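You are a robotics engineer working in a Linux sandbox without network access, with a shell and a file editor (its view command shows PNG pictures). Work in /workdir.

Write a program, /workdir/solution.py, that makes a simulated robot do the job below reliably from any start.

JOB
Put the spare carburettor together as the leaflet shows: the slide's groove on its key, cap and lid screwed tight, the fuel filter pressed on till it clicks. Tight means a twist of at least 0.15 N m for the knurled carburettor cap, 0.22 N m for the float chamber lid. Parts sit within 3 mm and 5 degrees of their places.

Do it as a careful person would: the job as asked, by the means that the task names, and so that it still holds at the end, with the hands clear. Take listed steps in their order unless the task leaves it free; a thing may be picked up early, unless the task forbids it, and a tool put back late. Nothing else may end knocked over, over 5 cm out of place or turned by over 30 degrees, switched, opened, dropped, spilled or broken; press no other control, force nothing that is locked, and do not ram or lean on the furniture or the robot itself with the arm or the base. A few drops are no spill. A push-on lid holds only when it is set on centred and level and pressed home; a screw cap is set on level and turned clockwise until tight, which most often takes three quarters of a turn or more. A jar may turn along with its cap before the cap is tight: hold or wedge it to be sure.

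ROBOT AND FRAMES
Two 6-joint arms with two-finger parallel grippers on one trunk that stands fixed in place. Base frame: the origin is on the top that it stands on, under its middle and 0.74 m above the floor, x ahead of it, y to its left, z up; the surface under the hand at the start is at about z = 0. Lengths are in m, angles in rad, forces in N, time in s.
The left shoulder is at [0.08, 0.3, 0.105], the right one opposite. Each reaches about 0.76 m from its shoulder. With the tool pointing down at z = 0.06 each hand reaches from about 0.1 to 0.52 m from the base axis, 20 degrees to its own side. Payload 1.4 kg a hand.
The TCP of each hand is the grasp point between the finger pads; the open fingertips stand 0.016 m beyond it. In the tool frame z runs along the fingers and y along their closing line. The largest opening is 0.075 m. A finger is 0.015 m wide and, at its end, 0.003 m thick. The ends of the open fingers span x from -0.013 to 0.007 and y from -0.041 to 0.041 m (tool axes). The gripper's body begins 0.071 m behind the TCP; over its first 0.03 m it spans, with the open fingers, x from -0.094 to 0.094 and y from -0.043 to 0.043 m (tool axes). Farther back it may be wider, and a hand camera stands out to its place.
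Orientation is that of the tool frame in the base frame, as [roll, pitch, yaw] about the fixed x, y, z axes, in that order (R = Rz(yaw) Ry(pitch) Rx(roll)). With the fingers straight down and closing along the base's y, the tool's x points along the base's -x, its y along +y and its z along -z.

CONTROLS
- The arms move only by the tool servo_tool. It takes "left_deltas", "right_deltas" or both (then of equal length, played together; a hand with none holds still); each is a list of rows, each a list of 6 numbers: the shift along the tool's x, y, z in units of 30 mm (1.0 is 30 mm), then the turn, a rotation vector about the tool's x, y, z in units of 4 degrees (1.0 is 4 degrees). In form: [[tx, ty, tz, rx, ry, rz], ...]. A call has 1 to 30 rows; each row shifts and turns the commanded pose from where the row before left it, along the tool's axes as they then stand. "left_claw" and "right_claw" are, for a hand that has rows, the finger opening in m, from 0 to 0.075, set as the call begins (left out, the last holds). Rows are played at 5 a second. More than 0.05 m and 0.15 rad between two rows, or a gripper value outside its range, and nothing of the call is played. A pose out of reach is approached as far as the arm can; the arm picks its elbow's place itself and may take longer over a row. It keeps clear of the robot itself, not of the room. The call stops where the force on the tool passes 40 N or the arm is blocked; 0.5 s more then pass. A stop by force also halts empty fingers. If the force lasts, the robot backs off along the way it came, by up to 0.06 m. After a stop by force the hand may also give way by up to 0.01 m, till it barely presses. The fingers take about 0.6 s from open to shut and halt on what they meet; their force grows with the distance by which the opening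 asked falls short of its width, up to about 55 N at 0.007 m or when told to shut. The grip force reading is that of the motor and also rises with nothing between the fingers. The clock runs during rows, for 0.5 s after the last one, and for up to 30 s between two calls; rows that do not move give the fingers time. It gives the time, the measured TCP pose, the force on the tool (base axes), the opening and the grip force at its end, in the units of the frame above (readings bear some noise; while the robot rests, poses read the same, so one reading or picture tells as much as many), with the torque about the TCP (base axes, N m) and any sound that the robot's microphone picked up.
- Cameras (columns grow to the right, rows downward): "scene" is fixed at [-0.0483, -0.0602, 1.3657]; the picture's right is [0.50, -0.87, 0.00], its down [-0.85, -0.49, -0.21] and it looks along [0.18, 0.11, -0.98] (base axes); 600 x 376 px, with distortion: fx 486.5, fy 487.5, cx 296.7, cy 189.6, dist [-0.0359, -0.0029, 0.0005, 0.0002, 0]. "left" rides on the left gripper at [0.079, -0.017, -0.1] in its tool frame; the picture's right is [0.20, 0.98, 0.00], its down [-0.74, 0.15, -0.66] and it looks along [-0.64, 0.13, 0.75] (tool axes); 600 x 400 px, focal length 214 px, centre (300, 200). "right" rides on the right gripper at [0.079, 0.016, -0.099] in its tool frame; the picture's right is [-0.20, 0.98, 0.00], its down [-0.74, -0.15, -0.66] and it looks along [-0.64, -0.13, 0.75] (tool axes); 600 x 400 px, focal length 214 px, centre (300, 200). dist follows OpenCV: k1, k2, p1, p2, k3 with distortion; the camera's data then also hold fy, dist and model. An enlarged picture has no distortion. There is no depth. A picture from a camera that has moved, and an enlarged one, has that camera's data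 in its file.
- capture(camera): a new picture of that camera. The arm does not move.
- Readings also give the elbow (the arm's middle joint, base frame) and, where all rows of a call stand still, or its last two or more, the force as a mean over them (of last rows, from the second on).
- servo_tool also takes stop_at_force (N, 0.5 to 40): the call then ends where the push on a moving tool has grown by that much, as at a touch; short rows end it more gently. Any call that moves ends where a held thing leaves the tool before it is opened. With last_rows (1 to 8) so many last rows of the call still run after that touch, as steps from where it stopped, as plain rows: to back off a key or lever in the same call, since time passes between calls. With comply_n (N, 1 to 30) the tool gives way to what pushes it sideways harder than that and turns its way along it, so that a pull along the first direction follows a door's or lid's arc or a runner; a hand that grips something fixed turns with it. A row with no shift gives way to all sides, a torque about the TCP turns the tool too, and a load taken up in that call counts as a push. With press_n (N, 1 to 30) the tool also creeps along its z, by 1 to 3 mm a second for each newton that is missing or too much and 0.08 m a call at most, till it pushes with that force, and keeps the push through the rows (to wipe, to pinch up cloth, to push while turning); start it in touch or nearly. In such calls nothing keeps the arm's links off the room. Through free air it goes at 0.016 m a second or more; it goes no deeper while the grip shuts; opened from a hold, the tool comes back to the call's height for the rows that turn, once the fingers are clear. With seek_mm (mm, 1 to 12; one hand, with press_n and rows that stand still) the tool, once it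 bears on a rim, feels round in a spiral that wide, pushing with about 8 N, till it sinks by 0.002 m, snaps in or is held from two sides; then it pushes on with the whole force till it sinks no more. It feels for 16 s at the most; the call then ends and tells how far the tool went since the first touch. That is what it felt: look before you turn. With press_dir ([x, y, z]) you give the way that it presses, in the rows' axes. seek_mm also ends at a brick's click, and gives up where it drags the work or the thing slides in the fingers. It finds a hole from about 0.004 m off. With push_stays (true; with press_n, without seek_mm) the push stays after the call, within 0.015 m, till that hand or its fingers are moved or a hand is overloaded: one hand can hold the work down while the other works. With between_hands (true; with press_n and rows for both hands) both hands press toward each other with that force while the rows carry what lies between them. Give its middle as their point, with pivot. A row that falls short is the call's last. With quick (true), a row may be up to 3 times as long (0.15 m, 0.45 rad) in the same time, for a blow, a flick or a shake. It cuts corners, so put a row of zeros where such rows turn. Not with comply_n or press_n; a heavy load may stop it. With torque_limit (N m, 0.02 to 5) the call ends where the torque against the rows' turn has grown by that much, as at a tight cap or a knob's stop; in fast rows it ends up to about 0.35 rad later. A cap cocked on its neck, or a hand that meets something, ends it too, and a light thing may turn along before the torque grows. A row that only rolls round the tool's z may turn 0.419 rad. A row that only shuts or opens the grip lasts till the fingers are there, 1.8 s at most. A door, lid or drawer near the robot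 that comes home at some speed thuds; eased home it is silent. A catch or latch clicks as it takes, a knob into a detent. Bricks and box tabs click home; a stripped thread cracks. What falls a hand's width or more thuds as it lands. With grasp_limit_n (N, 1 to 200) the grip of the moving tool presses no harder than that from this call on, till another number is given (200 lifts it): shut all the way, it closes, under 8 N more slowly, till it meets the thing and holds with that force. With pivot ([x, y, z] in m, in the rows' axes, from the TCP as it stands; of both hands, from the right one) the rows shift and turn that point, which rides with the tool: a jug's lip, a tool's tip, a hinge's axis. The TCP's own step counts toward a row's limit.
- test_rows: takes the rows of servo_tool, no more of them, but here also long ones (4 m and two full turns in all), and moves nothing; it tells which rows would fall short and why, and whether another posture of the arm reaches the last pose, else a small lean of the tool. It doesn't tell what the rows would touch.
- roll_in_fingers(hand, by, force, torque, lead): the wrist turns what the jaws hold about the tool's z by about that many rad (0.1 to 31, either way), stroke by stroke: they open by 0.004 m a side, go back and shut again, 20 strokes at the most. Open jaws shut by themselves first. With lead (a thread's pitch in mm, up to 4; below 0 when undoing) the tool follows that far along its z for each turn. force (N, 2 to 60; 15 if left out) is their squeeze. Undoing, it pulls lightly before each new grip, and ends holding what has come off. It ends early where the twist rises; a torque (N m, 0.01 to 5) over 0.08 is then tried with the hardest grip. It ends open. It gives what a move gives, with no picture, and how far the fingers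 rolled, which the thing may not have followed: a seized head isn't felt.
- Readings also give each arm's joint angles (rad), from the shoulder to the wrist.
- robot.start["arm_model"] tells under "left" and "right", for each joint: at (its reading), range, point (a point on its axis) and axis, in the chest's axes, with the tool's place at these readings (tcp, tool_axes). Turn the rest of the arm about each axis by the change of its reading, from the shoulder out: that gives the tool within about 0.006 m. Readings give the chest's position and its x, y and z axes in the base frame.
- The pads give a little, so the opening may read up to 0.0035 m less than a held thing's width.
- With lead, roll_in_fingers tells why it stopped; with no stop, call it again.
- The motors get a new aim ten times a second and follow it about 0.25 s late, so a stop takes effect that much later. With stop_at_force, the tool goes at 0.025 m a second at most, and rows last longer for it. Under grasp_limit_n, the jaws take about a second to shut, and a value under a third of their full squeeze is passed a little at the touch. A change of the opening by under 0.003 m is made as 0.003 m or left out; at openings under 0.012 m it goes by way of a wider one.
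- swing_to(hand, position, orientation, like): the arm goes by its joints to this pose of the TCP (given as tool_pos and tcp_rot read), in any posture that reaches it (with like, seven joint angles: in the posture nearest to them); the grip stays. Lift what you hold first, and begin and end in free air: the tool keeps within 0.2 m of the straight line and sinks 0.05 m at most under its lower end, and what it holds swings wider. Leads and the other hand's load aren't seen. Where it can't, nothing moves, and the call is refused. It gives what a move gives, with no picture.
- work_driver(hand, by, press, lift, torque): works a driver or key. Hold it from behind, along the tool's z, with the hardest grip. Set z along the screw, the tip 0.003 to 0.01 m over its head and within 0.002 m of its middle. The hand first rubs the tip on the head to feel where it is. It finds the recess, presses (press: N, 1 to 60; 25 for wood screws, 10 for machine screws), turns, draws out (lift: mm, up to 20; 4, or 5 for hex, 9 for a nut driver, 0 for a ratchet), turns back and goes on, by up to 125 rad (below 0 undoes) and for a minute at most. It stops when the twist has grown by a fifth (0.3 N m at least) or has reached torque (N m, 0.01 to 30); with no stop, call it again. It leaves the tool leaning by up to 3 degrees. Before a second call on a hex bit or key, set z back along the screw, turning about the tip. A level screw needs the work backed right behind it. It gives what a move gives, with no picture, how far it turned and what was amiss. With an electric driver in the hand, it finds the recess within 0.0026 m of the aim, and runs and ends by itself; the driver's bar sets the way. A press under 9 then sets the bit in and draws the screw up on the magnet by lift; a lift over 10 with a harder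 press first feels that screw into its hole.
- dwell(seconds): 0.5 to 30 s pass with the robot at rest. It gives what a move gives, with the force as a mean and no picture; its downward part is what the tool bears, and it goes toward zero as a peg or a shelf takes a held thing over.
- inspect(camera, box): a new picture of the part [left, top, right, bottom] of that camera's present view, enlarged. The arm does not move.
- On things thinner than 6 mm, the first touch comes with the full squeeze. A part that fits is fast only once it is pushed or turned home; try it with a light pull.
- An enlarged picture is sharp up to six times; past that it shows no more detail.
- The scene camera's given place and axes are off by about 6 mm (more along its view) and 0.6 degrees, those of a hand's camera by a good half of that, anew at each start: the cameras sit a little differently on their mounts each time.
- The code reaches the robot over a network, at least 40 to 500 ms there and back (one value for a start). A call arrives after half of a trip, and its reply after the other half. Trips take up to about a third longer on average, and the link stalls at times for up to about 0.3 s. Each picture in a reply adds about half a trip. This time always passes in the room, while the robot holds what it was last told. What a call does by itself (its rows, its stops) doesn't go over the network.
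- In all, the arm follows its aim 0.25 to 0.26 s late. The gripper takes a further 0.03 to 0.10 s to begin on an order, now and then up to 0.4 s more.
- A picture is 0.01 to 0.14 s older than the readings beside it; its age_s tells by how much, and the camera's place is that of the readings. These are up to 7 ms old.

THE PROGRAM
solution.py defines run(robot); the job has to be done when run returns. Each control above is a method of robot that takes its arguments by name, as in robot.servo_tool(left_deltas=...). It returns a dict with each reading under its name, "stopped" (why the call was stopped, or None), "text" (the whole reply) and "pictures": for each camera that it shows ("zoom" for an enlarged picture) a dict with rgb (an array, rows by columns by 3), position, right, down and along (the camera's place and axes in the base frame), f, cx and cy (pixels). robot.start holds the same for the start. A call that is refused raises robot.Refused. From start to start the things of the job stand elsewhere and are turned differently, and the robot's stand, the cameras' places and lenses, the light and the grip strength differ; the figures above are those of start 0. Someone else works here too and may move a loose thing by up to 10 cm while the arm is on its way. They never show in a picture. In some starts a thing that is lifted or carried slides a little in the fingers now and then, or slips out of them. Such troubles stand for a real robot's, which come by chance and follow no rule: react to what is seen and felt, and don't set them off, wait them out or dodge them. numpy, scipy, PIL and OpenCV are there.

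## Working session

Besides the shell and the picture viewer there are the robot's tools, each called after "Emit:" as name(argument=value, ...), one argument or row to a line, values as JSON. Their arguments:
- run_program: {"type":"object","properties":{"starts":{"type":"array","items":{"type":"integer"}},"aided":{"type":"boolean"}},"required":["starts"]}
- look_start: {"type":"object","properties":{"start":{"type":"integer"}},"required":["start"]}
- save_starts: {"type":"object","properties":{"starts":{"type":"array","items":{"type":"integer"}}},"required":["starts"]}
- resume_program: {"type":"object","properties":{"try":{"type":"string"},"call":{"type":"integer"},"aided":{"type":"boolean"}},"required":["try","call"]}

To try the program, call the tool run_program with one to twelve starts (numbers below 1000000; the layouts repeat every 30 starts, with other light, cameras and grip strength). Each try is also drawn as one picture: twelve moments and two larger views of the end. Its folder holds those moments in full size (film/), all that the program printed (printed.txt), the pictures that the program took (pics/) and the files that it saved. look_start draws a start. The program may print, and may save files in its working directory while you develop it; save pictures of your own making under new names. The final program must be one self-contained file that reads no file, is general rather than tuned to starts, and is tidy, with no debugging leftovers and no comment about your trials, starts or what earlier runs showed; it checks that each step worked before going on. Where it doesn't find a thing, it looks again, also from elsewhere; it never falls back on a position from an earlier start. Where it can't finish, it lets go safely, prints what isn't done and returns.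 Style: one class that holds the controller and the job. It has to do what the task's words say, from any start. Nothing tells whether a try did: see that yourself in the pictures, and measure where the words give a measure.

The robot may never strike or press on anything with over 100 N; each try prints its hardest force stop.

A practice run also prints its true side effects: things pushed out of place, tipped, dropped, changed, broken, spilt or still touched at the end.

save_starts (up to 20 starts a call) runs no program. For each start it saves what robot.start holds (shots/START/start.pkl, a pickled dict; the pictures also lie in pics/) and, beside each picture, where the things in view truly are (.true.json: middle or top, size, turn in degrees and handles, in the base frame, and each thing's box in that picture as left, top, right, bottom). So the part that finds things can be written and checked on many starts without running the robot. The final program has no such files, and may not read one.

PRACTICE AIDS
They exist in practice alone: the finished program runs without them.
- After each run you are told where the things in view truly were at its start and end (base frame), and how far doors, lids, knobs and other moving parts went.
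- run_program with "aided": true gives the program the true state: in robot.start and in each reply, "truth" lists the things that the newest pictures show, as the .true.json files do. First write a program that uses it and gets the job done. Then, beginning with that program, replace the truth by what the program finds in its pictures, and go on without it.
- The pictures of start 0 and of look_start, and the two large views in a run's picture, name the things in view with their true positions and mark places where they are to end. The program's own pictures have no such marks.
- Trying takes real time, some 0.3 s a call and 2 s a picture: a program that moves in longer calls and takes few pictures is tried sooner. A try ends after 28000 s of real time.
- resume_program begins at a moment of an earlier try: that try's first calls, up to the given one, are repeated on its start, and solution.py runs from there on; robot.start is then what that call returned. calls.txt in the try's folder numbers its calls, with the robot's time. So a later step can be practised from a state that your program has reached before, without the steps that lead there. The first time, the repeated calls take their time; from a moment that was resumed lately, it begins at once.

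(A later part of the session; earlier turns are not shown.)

View /workdir/v/a.png

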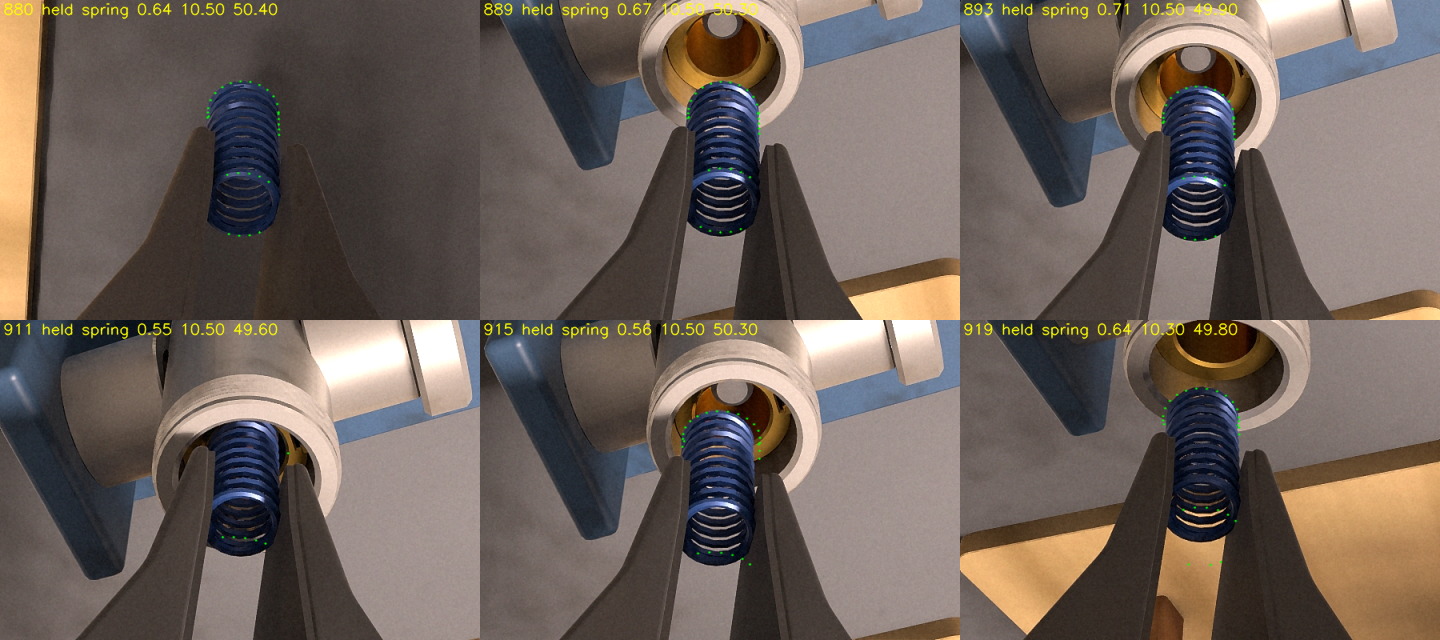

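```bash
cd /workdir && wc -l src/*.py && cat src/m_handle.py
```

```text
  191 src/a_geo.py
  219 src/b_vis.py
  119 src/c_shapes.py
  180 src/d_parts.py
  153 src/e_find.py
  299 src/k_core.py
  104 src/l_find.py
  106 src/l_plan.py
  350 src/m_handle.py
   77 src/n_job.py
 1798 total

    # -------------------------------------------------------------- measuring

    def part_view(self, hand, name, T, margin):
        """An enlarged picture of the part, made ready for fitting its edges."""
        points = place(T, hull_points(PARTS[name]['shape']))
        view = self.view(hand, points, margin)
        return spring_view(view, points.mean(0)) if name == 'spring' else view

    def measure_lying(self, hand, name):
        """Measures from close by where the part rests; if it isn't there, it is forgotten."""
        T, thing = self.things.pop(name)
        self.last_seen[name] = T[:3, 3]
        view = self.part_view(hand, name, T, 14)
        view = behind(view, *(item for key, item in self.things.items() if key == 'body' or 'stands' in key))
        loose = 0.02 if tilt_of(T) < 0.05 else 0.08
        leeway = (4, 4, 1, loose, loose, .3)
        if name == 'spring' and T[2, 3] < 45:
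            T, leeway = bedded(name, T, view['camera'][:3, 3], self.flats()), (4, 4, .02, .005, .005, .3)
        fits = [fit_part(view, thing, start, (1.2, 1, .7, .5, .4, .3), leeway)
                for start in [T] + slide_about(view, thing, T[None], 10)]
        T0 = T
        T, score = max(fits, key=lambda fit: fit[1])
        if name == 'slide' and score > 0.35:
            T = oriented(view, T)
            if tilt_of(T) < 0.7:
                T, score = fit_edges([view], KEYED_SLIDE, T, (.4, .3, .25), leeway, 0.6)
        self.debug('lying ' + name, view, thing, T, score, to_six(inv(T0) @ T) * [1, 1, 1, 57, 57, 57])
        if score > 0.35:
            self.things[name] = (T, thing)
        return name in self.things

    def holding(self, hand):
        """Whether the fingers still have their load; if not, it is forgotten."""
        load = self.arms[hand]['load']
        if load is None:
            return False
        if self.gap(hand) > PARTS[load['name']]['width'] - 4.5 and self.squeeze(hand) > 1:
            self.last_seen[load['name']] = self.tool(hand)[:3, 3]
            return True
        self.debug('LOST', None, None, None, load['name'], self.gap(hand), self.squeeze(hand))
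        self.arms[hand]['load'] = None
        return False

    def measure_held(self, hand):
        """Measures how the part sits in the fingers; False if it is no longer there."""
        if not self.holding(hand):
            return False
        load, tool = self.arms[hand]['load'], self.tool(hand)
        name, grip = load['name'], load['grip']
        view = behind(self.part_view(hand, name, tool @ grip, 9), self.things['body'])
        thing = KEYED_SLIDE if load['keyed'] else PARTS[name]['shape']
        T, score = fit_held(view, thing, tool, grip, 0.02 if name == 'spring' else 0.7)
        self.debug('held ' + name, view, thing, tool @ T, score, to_six(T @ inv(grip))[3:] * 57, (T - grip)[:3, 3], self.gap(hand), self.squeeze(hand))
        if score > 0.35:
            load['grip'] = T
        return True

    def measure_body(self, hand):
        """The body's pose as this hand sees it from where it is."""
        load, thing = self.arms[hand]['load'], self.things['body'][1]
        view = self.view(hand, place(self.body, LANDMARKS), 5)
        if load is not None:
            view = behind(view, (self.tool(hand) @ load['grip'], PARTS[load['name']]['shape']))
        middle = shift(z=75)
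        thing = join((inv(middle), thing))
        T, score = fit_edges([view], thing, self.body @ middle, (2, 1.5, 1, 1, .6, .5, .4), (2, 2, 1, .001, .001, .01))
        self.debug('body', view, thing, T, score, to_six(inv(self.body @ middle) @ T) * [1, 1, 1, 57, 57, 57])
        T = T @ inv(middle)
        if score < 0.42:
            return self.body
        moved = to_six(inv(self.body) @ T)
        if norm(moved[:2]) > 2.5 or abs(moved[5]) > 2 * DEG:
            self.set_body(T)
        return T

    def pose_on_site(self, hand, name):
        """Looks at the part's place on the body; gives the pose in which it sits there, or None."""
        part = PARTS[name]
        top = place(self.body @ seat_of(name), [part['length'] * Z])[0]
        for look in range(3):
            if not self.look_down(hand, top, elsewhere=look > 0):
                continue
            body = self.measure_body(hand)
            view = self.part_view(hand, name, body @ seat_of(name, part['seat'] + 5), 10)
            view = behind(view, (body, self.things['body'][1]))
            T, score = fit_on_site(view, name, body)
            self.debug('site ' + name, view, part['shape'], T, score, to_six(inv(body @ seat_of(name)) @ T) * [1, 1, 1, 57, 57, 57])
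            if score > 0.4:
                return self.body @ inv(body) @ T
        return None

    # -------------------------------------------------------------- handling

    def settle(self, hand, goal, **options):
        """Goes straight to the true pose and makes up for what the soft joints leave over."""
        arm = self.arms[hand]
        if not self.line(hand, goal, wait=2, **options):
            return False
        want = arm['aim']
        for _ in range(2):
            miss = to_six(inv(self.reading(hand)) @ want)
            if not 0.4 < norm(miss[:3]) < 4:
                break
            self.play(hand, arm['aim'] @ from_six(miss), wait=2)
        self.debug('settle', None, None, None, to_six(inv(self.reading(hand)) @ want) * [1, 1, 1, 57, 57, 57])
        arm['aim'] = want
        return norm((self.reading(hand) - want)[:3, 3]) < 4

    def rise(self, hand, by):
        return self.line(hand, shift(z=by) @ self.tool(hand), 6, wait=2)

    def grip(self, hand, name):
        """Shuts the fingers on the part, no harder than it bears; False if they don't meet it."""
        part = PARTS[name]
        self.play(hand, [], wait=8, gap=0, grasp_limit_n=part.get('squeeze', 200))
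        return abs(self.gap(hand) - part['width'] + 1) < 3

    def let_go(self, hand):
        load, self.arms[hand]['load'] = self.arms[hand]['load'], None
        part = PARTS[load['name']]
        self.things[load['name']] = (self.tool(hand) @ load['grip'], part['shape'])
        self.set_gap(hand, part['width'] + 8)

    def pick(self, hand, name, grasp):
        """Takes the part with that grasp and lifts it; False if it has to be found or planned anew."""
        arm, part, planned = self.arms[hand], PARTS[name], self.things[name][0]
        roomy = self.pick_ease(hand, name, (planned @ grasp)[None], 2, 16)[0] > -np.inf
        gap = part['width'] + (16 if roomy else 8)
        self.make_way(hand)
        self.set_gap(hand, gap, grasp_limit_n=200)
        if not self.travel(hand, solve(arm, planned @ grasp @ shift(z=-BACK))):
            return False
        for back in (14, 0):
            ready = self.measure_lying(hand, name)
            if ready:
                T = self.things[name][0]
                moved = to_six(inv(planned) @ T)
                ready = (norm(moved[:3]) < 12 and norm(moved[3:]) < 12 * DEG
                         and self.pick_ease(hand, name, (T @ grasp)[None], 0)[0] > -np.inf
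                         and self.settle(hand, T @ grasp @ shift(z=-back), step=8))
            if not ready:
                self.line(hand, planned @ grasp @ shift(z=-BACK))
                return False
        taken = self.tool(hand)
        gripped = self.grip(hand, name)
        self.debug('grip', None, None, None, self.gap(hand), self.squeeze(hand))
        if not gripped:
            self.set_gap(hand, gap)
            self.line(hand, taken @ shift(z=-BACK))
            return False
        grip = inv(taken) @ self.things.pop(name)[0]
        grip[1, 3] -= place(grip, place(inv(grip), [PADS]) * Z)[0, 1]
        arm['load'] = dict(name=name, grip=grip, points=hull_points(part['shape']), rested=T,
                           keyed=name == 'slide' and tilt_of(T) < 0.7)
        self.rise(hand, LIFT)
        return self.measure_held(hand)

    def lay_down(self, hand, rest=None):
        """Lays the held part down at that pose, or else as it lay before: there or on any free spot."""
        arm = self.arms[hand]
        load = arm['load']
        name, rested = load['name'], load['rested']
        way = resting(name, PI / 2 * (tilt_of(rested) > 0.7 or name == 'needle'))
        rests = [rest] * (rest is not None) + [rested]
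        for rest in rests + [pose(spot) @ turn(Z, yaw) @ way for spot in self.free_spots(name) for yaw in YAWS[::6]]:
            goals = rest @ turn(Z, YAWS[:1 if load['keyed'] else None])
            merit = self.pick_ease(hand, name, goals @ inv(load['grip']), 0)
            rest = goals[merit.argmax()]
            there = merit.max() > -np.inf and self.travel(hand, solve(arm, shift(z=LIFT) @ rest @ inv(load['grip'])))
            if there or not self.holding(hand):
                break
        else:
            raise Trouble(f'there is nowhere to lay the {name} down')
        if not self.measure_held(hand):
            return
        tool = rest @ inv(load['grip'])
        self.settle(hand, shift(z=6) @ tool, step=8)
        self.line(hand, shift(z=-0.7) @ tool, 2, wait=2)
        if self.holding(hand):
            self.let_go(hand)
        self.line(hand, tool @ shift(z=-BACK), 8, wait=2)

    def sink(self, hand, start, goal):
        """Lowers the tool in short steps, steering the part's end onto its line; False once something holds it back."""
        arm = self.arms[hand]
        lags, trim = [(self.tool(hand) - start)[2, 3]], np.zeros(3)
        for T in steps(start, goal, 1.6, 0.1):
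            self.follow(hand, T)
            miss = ((self.tool(hand) - T) @ arm['load']['grip'])[:3, 3]
            lags.append(miss[2])
            if self.state['stopped'] or lags[-1] > np.median(lags) + 2.2:
                self.debug('blocked', None, None, None, (T - goal)[2, 3], miss, trim, np.array(lags))
                return False
            step = np.clip(trim + 0.7 * miss * (1, 1, 0), -2.5, 2.5) - trim
            trim, arm['aim'] = trim + step, pose(step) @ arm['aim']
            self.debug('steer', None, None, None, miss, trim)
        self.debug('sunk', None, None, None, np.array(lags))
        return True

    def press(self, hand, tool_at_height):
        """Presses the held part straight down, harder and harder, then eases off; True if it clicked.

        Each soft joint is sent past its place by as much as its share of the push bends it.
        """
        arm = self.arms[hand]
        grip = arm['load']['grip']

        def pushing(force):
            off = inv(tool_at_height(0) @ grip) @ self.tool(hand) @ grip
            q = solve(arm, tool_at_height(off[2, 3]))
            heights = [(tool_at(arm, q + step * np.eye(6), arm['errors']) @ grip)[:, 2, 3] for step in (0, 0.001)]
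            return tool_at(arm, q - np.multiply.outer(force, np.subtract(*heights) / -STIFFNESS)), off

        for force in np.arange(2, 36, 2.0):
            steady = self.play(hand, pushing(force)[0], wait=3)
            clicked, off = 'snap' in self.state['text'], pushing(force)[1]
            self.press_line(hand, force, off)
            if clicked or not steady or norm(off[:2, 3]) > 9 or tilt_of(off) > 12 * DEG:
                break
        self.play(hand, pushing(np.linspace(force * steady, 0, 8))[0], wait=3)
        return clicked or 'snap' in self.state['text']

    def insert(self, hand):
        """Sets the held part into or onto its place, and lets go of it if it goes in."""
        arm = self.arms[hand]
        load = arm['load']
        name, part = load['name'], PARTS[load['name']]
        spins = turn(Z, YAWS[:1 if name == 'slide' else None])
        merit, drops = self.seat_ease(hand, name, spins @ inv(load['grip']), 0)
        spin, drop = spins[merit.argmax()], drops[merit.argmax()]
        self.debug('seat ease', None, None, None, merit.max(), drop)
        if merit.max() == -np.inf or not self.travel(
                hand, solve(arm, self.body @ seat_of(name, part['mouth'] + 10) @ spin @ inv(load['grip']))):
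            self.debug('NO WAY')
            return
        for ahead, aside in NUDGES[:None if name in ('needle', 'spring') else 5]:
            ways = unit(self.tool(hand)[:3, 1] * (1, 1, 0))
            nudge = pose((aside * ways + ahead * np.cross(ways, Z)) * part.get('nudge', 0.8))
            if name == 'slide':
                spin = turn(Z, 4 * DEG * (ahead + 2 * aside))

            def tool_at_height(z):
                return nudge @ body @ seat_of(name, z) @ spin @ inv(load['grip'])

            for over in (8, 6):
                body = self.measure_body(hand)
                if not self.measure_held(hand):
                    return
                self.settle(hand, tool_at_height(part['mouth'] + over), step=5)
            sunk = self.sink(hand, tool_at_height(part['mouth'] + over), tool_at_height(drop + 8 * (name == 'filter')))
            clicked = name == 'filter' and self.press(hand, tool_at_height)
            before = load['grip']
            if not self.measure_held(hand):
                return
            T = self.tool(hand) @ load['grip']
            high, caught = (inv(body @ seat_of(name, drop)) @ T)[2, 3], tilt_of(inv(before) @ load['grip']) > 2.5 * DEG
            self.debug('inserted', None, None, None, high, drop, clicked, caught)
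            if caught and name == 'washer':
                self.line(hand, pose(-1.5 * unit(T[:3, 2] * (1, 1, 0))) @ self.tool(hand), 1, wait=2)
            if clicked or name != 'filter' and high < (1.5 if not sunk or caught and 'twist' in part else 3.5):
                self.let_go(hand)
                self.rise(hand, 22)
                return
            self.rise(hand, part['mouth'] + 9 - drop - high)

    # -------------------------------------------------------------- screwing

    def screw_tool(self, axis, z, yaw):
        """The tool's pose about a cap whose lower end is at the height z."""
        return axis @ shift(z=z + 7.5) @ turn(Z, yaw) @ DOWN @ shift(0, 0, -12.5)

    def stroke_range(self, hand, name):
        """The longest run of yaws through which the open hand turns freely about the part, clockwise."""
        part, yaws = PARTS[name], np.arange(360, -360, -5) * DEG
        free = np.ones(len(yaws), bool)
        for z, margin, least in ((part['seat'], 0, 1.5), (part['seat'], 15, 2.5), (part['seat'] + 22, 8, 3)):
            tools = self.screw_tool(self.body @ part['site'], z, yaws)
            free &= self.feasible(hand, tools, part['width'] + margin, least, without=(name,), slack=0.08)[1]
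        runs = np.split(np.arange(len(yaws)), np.flatnonzero(np.diff(free)) + 1)
        return max((yaws[run] for run in runs if free[run[0]]), key=len, default=yaws[:0])[:45]

    def twist(self, hand):
        return self.state[hand + '_wrist_torque'][2]

    def turned_from(self, hand, axis, yaw):
        """How far the tool has turned clockwise about the axis from that yaw."""
        return (yaw - np.arctan2(*(inv(axis) @ self.tool(hand) @ DOWN)[1::-1, 0]) + 0.3) % (2 * PI) - 0.3

    def tighten(self, hand, name, tools, idle):
        """Goes through the tool poses while the twist lasts; True once that is well over what the part needs."""
        for step, tool in enumerate(tools):
            self.follow(hand, tool, wait=2)
            self.state_line(hand, 'tighten')
            twist = self.twist(hand) - idle
            if twist > PARTS[name]['twist'] + (0.17 if step < 25 else 0.05):
                return True
            if step > 3 and twist < 0.08:
                break
        return False

    def screw(self, name):
        """Turns the part on its neck down, stroke by stroke, until it is tight.

        False if it isn't there or sits cocked; one that binds in the first stroke is turned back off.
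        """
        part = PARTS[name]
        hand, yaws = max(((hand, self.stroke_range(hand, name)) for hand in self.HANDS), key=lambda item: len(item[1]))
        self.debug('strokes', None, None, None, hand, np.degrees(yaws[[0, -1]]))
        z, gap = part['drops'][0], part['width'] + 9
        self.things[name] = (self.body @ seat_of(name, z), part['shape'])
        self.make_way(hand)
        self.set_gap(hand, gap, grasp_limit_n=200)
        if len(yaws) < 8 or not self.travel(
                hand, solve(self.arms[hand], self.screw_tool(self.body @ part['site'], z + 22, yaws[0]))):
            raise Trouble(f'no hand can turn the {name}')
        way = np.linspace(yaws[0], yaws[-1], int((yaws[0] - yaws[-1]) / 0.135) + 2)
        turned, idle, tight = 0.0, [0.06], False
        for _ in range(int(6 * 2 * PI / np.ptp(way))):
            if self.measure_lying(hand, name) and tilt_of(self.things[name][0]) < 4 * DEG:
                axis = shift(*self.things[name][0][:2, 3]) @ pose(R=self.body[:3, :3])
            elif not turned:
                break
            self.settle(hand, self.screw_tool(axis, z, way[0]), step=6)
            self.play(hand, [], wait=5, gap=0)
            sunk = np.maximum(z - (way[0] - way) / (2 * PI), part['seat'])
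            free = self.follow(hand, self.screw_tool(axis, sunk - 0.4, way)[1:], torque_limit=part['twist'] + 0.1)
            self.state_line(hand, 'stroke')
            stroke = self.turned_from(hand, axis, way[0])
            turned += stroke
            z = max(z - stroke / (2 * PI), part['seat'])
            if free:
                idle.append(self.twist(hand))
            else:
                onward = np.arange(way[0] - stroke - 2 * DEG, way[-1], -2 * DEG)
                tight = self.tighten(hand, name, self.screw_tool(axis, z - 0.4, onward), np.median(idle))
            back = self.screw_tool(axis, z, way[way[0] - way < max(self.turned_from(hand, axis, way[0]), 0.01)][::-1])
            if tight and turned == stroke:
                self.follow(hand, back, wait=2)
                turned, tight = 0.0, False
            self.set_gap(hand, gap)
            self.things[name] = (axis @ shift(z=z), part['shape'])
            self.debug('turned', None, None, None, turned / DEG, z, tight, np.median(idle))
            if tight or not turned:
                break
            self.follow(hand, back, wait=2)
        self.rise(hand, 22)
        if turned and not tight:
            raise Trouble(f'the {name} turns without getting tight')
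        return tight
```

```bash
cd /workdir && cat src/n_job.py && cat src/d_parts.py
```

```text
    # -------------------------------------------------------------- the job

    def prepare(self):
        """Learns both arms' errors and where everything stands."""
        for hand in self.HANDS:
            self.park(hand)
        for hand in self.HANDS:
            self.make_way(hand)
            self.find_mount(hand)
            self.calibrate(hand)
        self.find_furniture()
        self.things['needle'] = (self.things['left board'][0] @ NEEDLE_STAND, PARTS['needle']['shape'])
        self.things['washer'] = (self.things['right board'][0] @ WASHER_STAND, PARTS['washer']['shape'])
        self.search(list(PARTS)[::-1])

    def bring(self, name, again):
        """One go at taking the part from where it lies to its place; False if it can't be there yet."""
        if not self.search([name]):
            raise Trouble(f'the {name} is not to be seen')
        if not self.examine(name, again):
            return False
        plan = self.plan(name)
        if plan is None:
            for arm in self.arms.values():
                arm['snags'].clear()
            return False
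        hand, grasp, rest = plan
        if not self.pick(hand, name, grasp):
            return False
        if rest is None:
            self.insert(hand)
            if not self.holding(hand):
                return True
        self.lay_down(hand, rest)
        return False

    def is_home(self, name):
        """Checks the part by its twist, its click, or its look; if it isn't home, notes how it sits."""
        part, set_in = PARTS[name], name in self.things
        if set_in and (self.screw(name) if 'twist' in part else name == 'filter'):
            return True
        T = self.pose_on_site(self.active, name)
        if T is None:
            self.things.pop(name, None)
            return set_in and 'leeway' in part and not self.search([name])
        self.things[name] = (T, part['shape'])
        off = inv(self.body @ seat_of(name)) @ T
        return 'leeway' in part and off[2, 3] < part['leeway'] and tilt_of(off) < 8 * DEG

    def fit(self, name):
        if not any(self.bring(name, go > 0) and self.is_home(name) for go in range(20)):
            raise Trouble(f'the {name} does not go in')
        self.things.pop(name, None)
        self.fitted.append(name)
        self.set_body(self.body)

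    def clear_away(self):
        """Lays down what is still held and takes both hands out of the way."""
        for hand in sorted(self.HANDS, key=lambda hand: hand != self.active):
            try:
                if self.holding(hand):
                    self.lay_down(hand)
                self.park(hand)
            except (Trouble, self.robot.Refused) as trouble:
                print(f'The {hand} hand stays where it is: {trouble}')

    def do_job(self):
        try:
            self.prepare()
            for name in PARTS:
                self.fit(name)
        except (Trouble, self.robot.Refused) as trouble:
            print(f'Stopped: {trouble}')
        self.clear_away()
        undone = [name for name in PARTS if name not in self.fitted]
        print('Not fitted: ' + ', '.join(undone) if undone else 'The carburettor is put together.')


# ------------------------------------------------------------------ the parts

# Each part's frame has its origin at its lower end and z along its axis.
NOTCH = shape(lines=chain([(-9.6, 1.7, 33.8), (-7.67, 1.7, 33.8), (-7.67, -1.7, 33.8), (-9.6, -1.7, 33.8)]))
BORE = shape(rings=[(6.86, 34, 0)])
GROOVE = shape(lines=[((-9.85, y, 1), (-9.85, y, 33)) for y in (1.6, -1.6)])
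BLOCK = shape(lines=[place(turn(Z, k * PI / 2), [(9.88, -7.4, 33.5), (9.88, 7.4, 33.5)]) for k in range(4)],
              hulls=[corners((-10, 10), (-10, 10), (-2, 33.7))])
BOARD = shape(lines=chain(corners((-95, 95), (-100, 100), (8,))[[0, 1, 3, 2, 0]]),
              hulls=[corners((-95, 95), (-100, 100), (-5, 9))])
PEG = shape(tubes=[(0, 3.5, 0, 21)])
NEEDLE_STAND, WASHER_STAND = shift(40, -45, 11), shift(-45, -45, 17)
RAILS = shape(hulls=[corners((-32, 32), (y - 3, y + 3), (-9, 0)) for y in (11, -11)])
STANDS = {'left': join((NEEDLE_STAND, BLOCK), (shift(-45, 45), PEG)),
          'right': join((WASHER_STAND, RAILS), (shift(45, -45), PEG))}
WALLS = shape(hulls=[corners((-600, 900), (-900, -575), (0, 900)), corners((450, 900), (-900, 900), (0, 900)),
                     corners((-600, 900), (570, 900), (0, 900))])

# The parts in the leaflet's order. patch: least area of its colour; width: between the fingers; holds: heights
# for the grip; squeeze: N; site, seat: where it belongs; leeway: how far over its seat it may be seen;
# mouth, drops: heights of its lower end as it enters, and at which it may be let go; nudge: step
# between tries; twist: N m that it needs.
PARTS = {
    'slide': dict(
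        length=34, radius=10, patch=80, width=20, holds=(29, 5),
        site=TOWER, seat=50, leeway=4.5, mouth=92, drops=(70,),
        shape=shape(rings=[(9.83, 33.8, 0), (6.86, 34, 0), (9.99, 0.6, 0)], walls=[(9.98, 1, 9.98, 33)],
                    tubes=[(6.5, 10, 0, 33.8), (1.6, 10, 0, 6)])),
    'needle': dict(
        length=44, radius=3.7, patch=0, width=7.4, holds=(39.5,), nudge=1.6,
        site=TOWER, seat=32, leeway=4.5, mouth=92, drops=(58, 62, 65),
        shape=shape(rings=[(2.66, 43.78, 0), (3.7, 42.79, 0), (3.7, 33.88, 1)] + [(0.5, 0.22, 1)] * 6,
                    walls=[(3.7, 34.4, 3.7, 42.3), (1.26, 20, 1.26, 33), (0.5, 0.2, 1.26, 20)],
                    tubes=[(0, 3.66, 33.88, 42.79), (0, 0.49, 0.22, 34)])),
    'spring': dict(
        length=26, radius=5.8, patch=40, width=11.6, holds=(22,), nudge=1.1,
        site=TOWER, seat=66, leeway=12, mouth=92, drops=(76, 78),
        shape=shape(rings=[(5.71, 0.87, 0), (5.71, 25.52, 0)], walls=[(5.71, 1, 5.71, 25)],
                    tubes=[(0, 5.71, 0, 26)])),
    'cap': dict(
        length=26, radius=17.5, patch=15, width=35, holds=(7.5,),
        site=TOWER, seat=83, mouth=92, drops=(86,), twist=0.15,
        shape=shape(rings=[(16.56, 14.28, 0), (17.17, 13.36, -1), (17.25, 0.16, 0), (3.54, 25.84, 0),
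                           (1.34, 25.84, 0), (5.61, 15.47, 0)],
                    walls=[(17.29, 1, 17.29, 11), (3.44, 16, 3.44, 22)],
                    tubes=[(0, 17.09, 0.16, 13.4), (0, 15.8, 0.16, 14.28), (0, 4.94, 12, 15.47),
                           (0, 3.16, 12, 25.84)])),
    'float': dict(
        length=36, radius=16.5, patch=150, width=9.6, holds=(31.5,), squeeze=15,
        site=CHAMBER, seat=34, leeway=4.5, mouth=70.3, drops=(45, 49, 53),
        shape=shape(rings=[(14.49, 26.05, 0), (16.47, 23.86, 0), (16.44, 14.05, 0), (16.44, 1.85, 0),
                           (4.33, 36, 0), (1.92, 36, 0), (4.81, 26.05, 0)],
                    walls=[(16.45, 3, 16.45, 22), (4.81, 27, 4.81, 35)],
                    tubes=[(0, 16.44, 1.85, 23.86), (0, 14.4, 0, 26.05), (0, 4.5, 20, 36)])),
    'washer': dict(
        length=2, radius=25.4, patch=25, width=50.8, holds=(1,), squeeze=12,
        site=CHAMBER, seat=61.8, leeway=2.5, mouth=70.3, drops=(66, 68),
        shape=shape(rings=[(25.4, 2, -1), (25.4, 0, 1), (21.8, 2, 1), (21.8, 0, -1)], tubes=[(21.8, 25.4, 0, 2)])),
    'lid': dict(
        length=26, radius=25.5, patch=15, width=51, holds=(6.5,),
        site=CHAMBER, seat=63.3, mouth=70.3, drops=(66,), twist=0.22,
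        shape=shape(rings=[(24.58, 12.8, 1), (25.46, 11.23, 0), (25.69, -0.12, 0), (2.2, 26.12, 0),
                           (3.04, 24.65, -1), (6.26, 15.42, 0)],
                    walls=[(25.72, 1, 25.72, 11), (3.05, 17, 3.05, 25)],
                    tubes=[(0, 25.43, -0.12, 11.23), (0, 24, -0.12, 12.8), (0, 6.05, 12, 15.42),
                           (0, 2.72, 12, 26.12)])),
    'filter': dict(
        length=49, radius=10.4, patch=80, width=20, holds=(28,),
        site=CHAMBER, seat=79, mouth=89.5, drops=(78,),
        shape=shape(rings=[(5.92, -0.1, 0), (5.92, 12.55, 0), (7.96, 12.55, 0), (10.04, 14.66, 0), (10.81, 22.02, 0),
                           (10.81, 24.8, 0), (10.04, 35.93, 0), (7.96, 37.95, 0), (2.99, 48.9, 0)],
                    walls=[(5.92, 0.5, 5.92, 12.5), (10.04, 15.5, 10.04, 21.5), (10.04, 25.5, 10.04, 35),
                           (2.99, 39, 2.99, 48), (7.96, 12.55, 10.04, 14.66), (10.04, 35.93, 7.96, 37.95)],
                    tubes=[(0, 5.92, -0.1, 20), (0, 7.96, 12.55, 37.95), (0, 10.04, 14.66, 35.93),
                           (0, 10.81, 22.02, 24.8), (0, 2.99, 30, 48.9)])),
}
BRASS = 'slide', 'cap', 'float', 'lid'
KEYED_SLIDE = join(*((shift(), piece) for piece in (PARTS['slide']['shape'], GROOVE, NOTCH, NOTCH)))
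LANDMARKS = np.vstack([LABEL, place(CHAMBER, ring(26, 70)), place(TOWER, ring(18, 92))])

BACK, LIFT = 40, 45
LOOKOUTS = (290, -5), (290, -50), (190, -45), (290, 35), (400, -35), (400, 22), (400, -5), (190, 35), (130, 0), (330, -75)
NUDGES = (0, 0), (1, 0), (-1, 0), (0, 1), (0, -1), (2, 0), (-2, 0), (1, 1), (-1, -1), (1, -1), (-1, 1)
YAWS, LEANS, DEPTHS = np.arange(0, 360, 10) * DEG, np.arange(-180, 180, 5) * DEG, np.array([11, 13, 14.5])


def grasps_of(name):
    """Poses of the tool in the part's frame: by yaw about the part, lean, and place of the grip."""
    holds, depths = grid(PARTS[name]['holds'], DEPTHS)
    return shift(z=holds) @ turn(Z, YAWS[:, None, None]) @ turn(Y, LEANS[:, None]) @ DOWN @ shift(2, 0, -depths)


def reversed_of(name, T):
    """The part's pose with its ends swapped."""
    return T @ shift(z=PARTS[name]['length']) @ DOWN


def seat_of(name, z=None):
    """The part's pose in the body's frame when it is home, or at that height over its seat."""
    return PARTS[name]['site'] @ shift(z=PARTS[name]['seat'] if z is None else z)


def resting(name, tilt, heading=0.0):
    """The part's pose when it rests on the level z = 0 at that tilt, with its middle over the origin."""
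    T = turn(Y, tilt) @ shift(z=-PARTS[name]['length'] / 2)
    lowest = min(place(T, [(x, 0, z)])[0, 2] for _, _, r, *ends in PARTS[name]['shape']['tubes']
                 for x in (r, -r) for z in ends)
    return shift(z=-lowest) @ turn(Z, heading) @ T


def levelled(T):
    """The pose, turned about its own z so that its y lies level."""
    return T @ turn(Z, np.arctan2(-T[2, 1], -T[2, 0]))


def hull_points(thing):
    """Points on the rims of a round thing's solids."""
    return np.vstack([place(T, ring(outer, z, 8)) for T, _, outer, *ends in thing['tubes'] for z in ends])


def seen_from(T, view):
    """The view, with the world taken to be the frame T."""
    return dict(view, camera=inv(T) @ view['camera'], cover=join((inv(T), view['cover'])))


def behind(view, *pieces):
    """The view, with these pairs of a pose and a shape standing before the lens too."""
    return dict(view, cover=join((shift(), view['cover']), *pieces))


def spring_overlap(view, T):
    """How well the spring at that pose fills the outline that the view holds, from 0 to 1."""
    P = place(T, np.vstack([ring(5.71, z) for z in np.linspace(0.87, 25.52, 12)]))
    P = P[in_sight(view, P)]
    both = np.array([view['soft'], mask_view(view, project(view, P) if len(P) else [(0, 0)])['soft']])
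    return (both.min(0).sum() / (both.max(0).sum() + 1000)) ** 2


def fit_part(view, thing, T, sigmas, leeway, inner=np.eye(4)):
    """Fits a part from the pose T @ inner, turning it about T; gives its pose and a score."""
    T, score = fit_edges([view], join((inner, thing)), T, sigmas, leeway, 0.6)
    return T @ inner, spring_overlap(view, T @ inner) if 'spring' in view else score


def fit_held(view, thing, tool, grip, sideways):
    """The pose in the fingers of a part that may have slid down or swung; and the score of the fit.

    sideways: how far off its level place between the fingers may be.
    """
    across = unit(tool[:3, 1] * (1, 1, 0))
    pads = pose(place(tool, [PADS])[0], np.c_[np.cross(across, Z), across, Z])
    view, held = seen_from(pads, view), inv(pads) @ tool @ grip

    def fit(slid, swung):
        T, score = fit_part(view, thing, shift(z=-slid) @ turn(Y, swung * DEG), (1.2, 1, .7, .5, .4, .3, .25),
                            (sideways, .5, .7, .02, .04, .05), held)
        return inv(tool) @ pads @ T, score - 0.004 * abs(slid) - 0.002 * abs(swung)

    fits = [fit(*moved) for moved in zip(*grid((-3, 0, 3), (-8, -4, 0, 4, 8)))]
    if max(score for _, score in fits) < 0.55:
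        fits += [fit(*moved) for moved in zip(*grid((-9, -6, -3, 0, 3, 6), np.arange(-36, 37, 6)))]
    return max(fits, key=lambda item: item[1])


def fit_on_site(view, name, body):
    """The part's pose in or on its place, level or cocked; and the score of the fit."""
    part = PARTS[name]

    def fit(start, sigmas, leeway, doubt):
        T, score = fit_part(view, part['shape'], start, sigmas, leeway)
        return T, score - doubt

    fits = [fit(body @ seat_of(name, z), (.7, .5, .4, .3), (.25, .25, .5, .02, .02, .01), 0)
            for z in np.arange(part['seat'] - 2, part['mouth'] + 1)]
    for down, yaw, tilt in zip(*grid((0, 4, 8), np.arange(8) * PI / 4, np.array([9, 17, 30, 45]) * DEG)):
        start = body @ seat_of(name, part['mouth'] - down) @ turn(Z, yaw) @ turn(Y, tilt)
        fits.append(fit(start, (1.5, 1, .7, .5, .4, .3), (2, 2, 2, .1, .1, .01), 0.1))
    return max(fits, key=lambda item: item[1])
```

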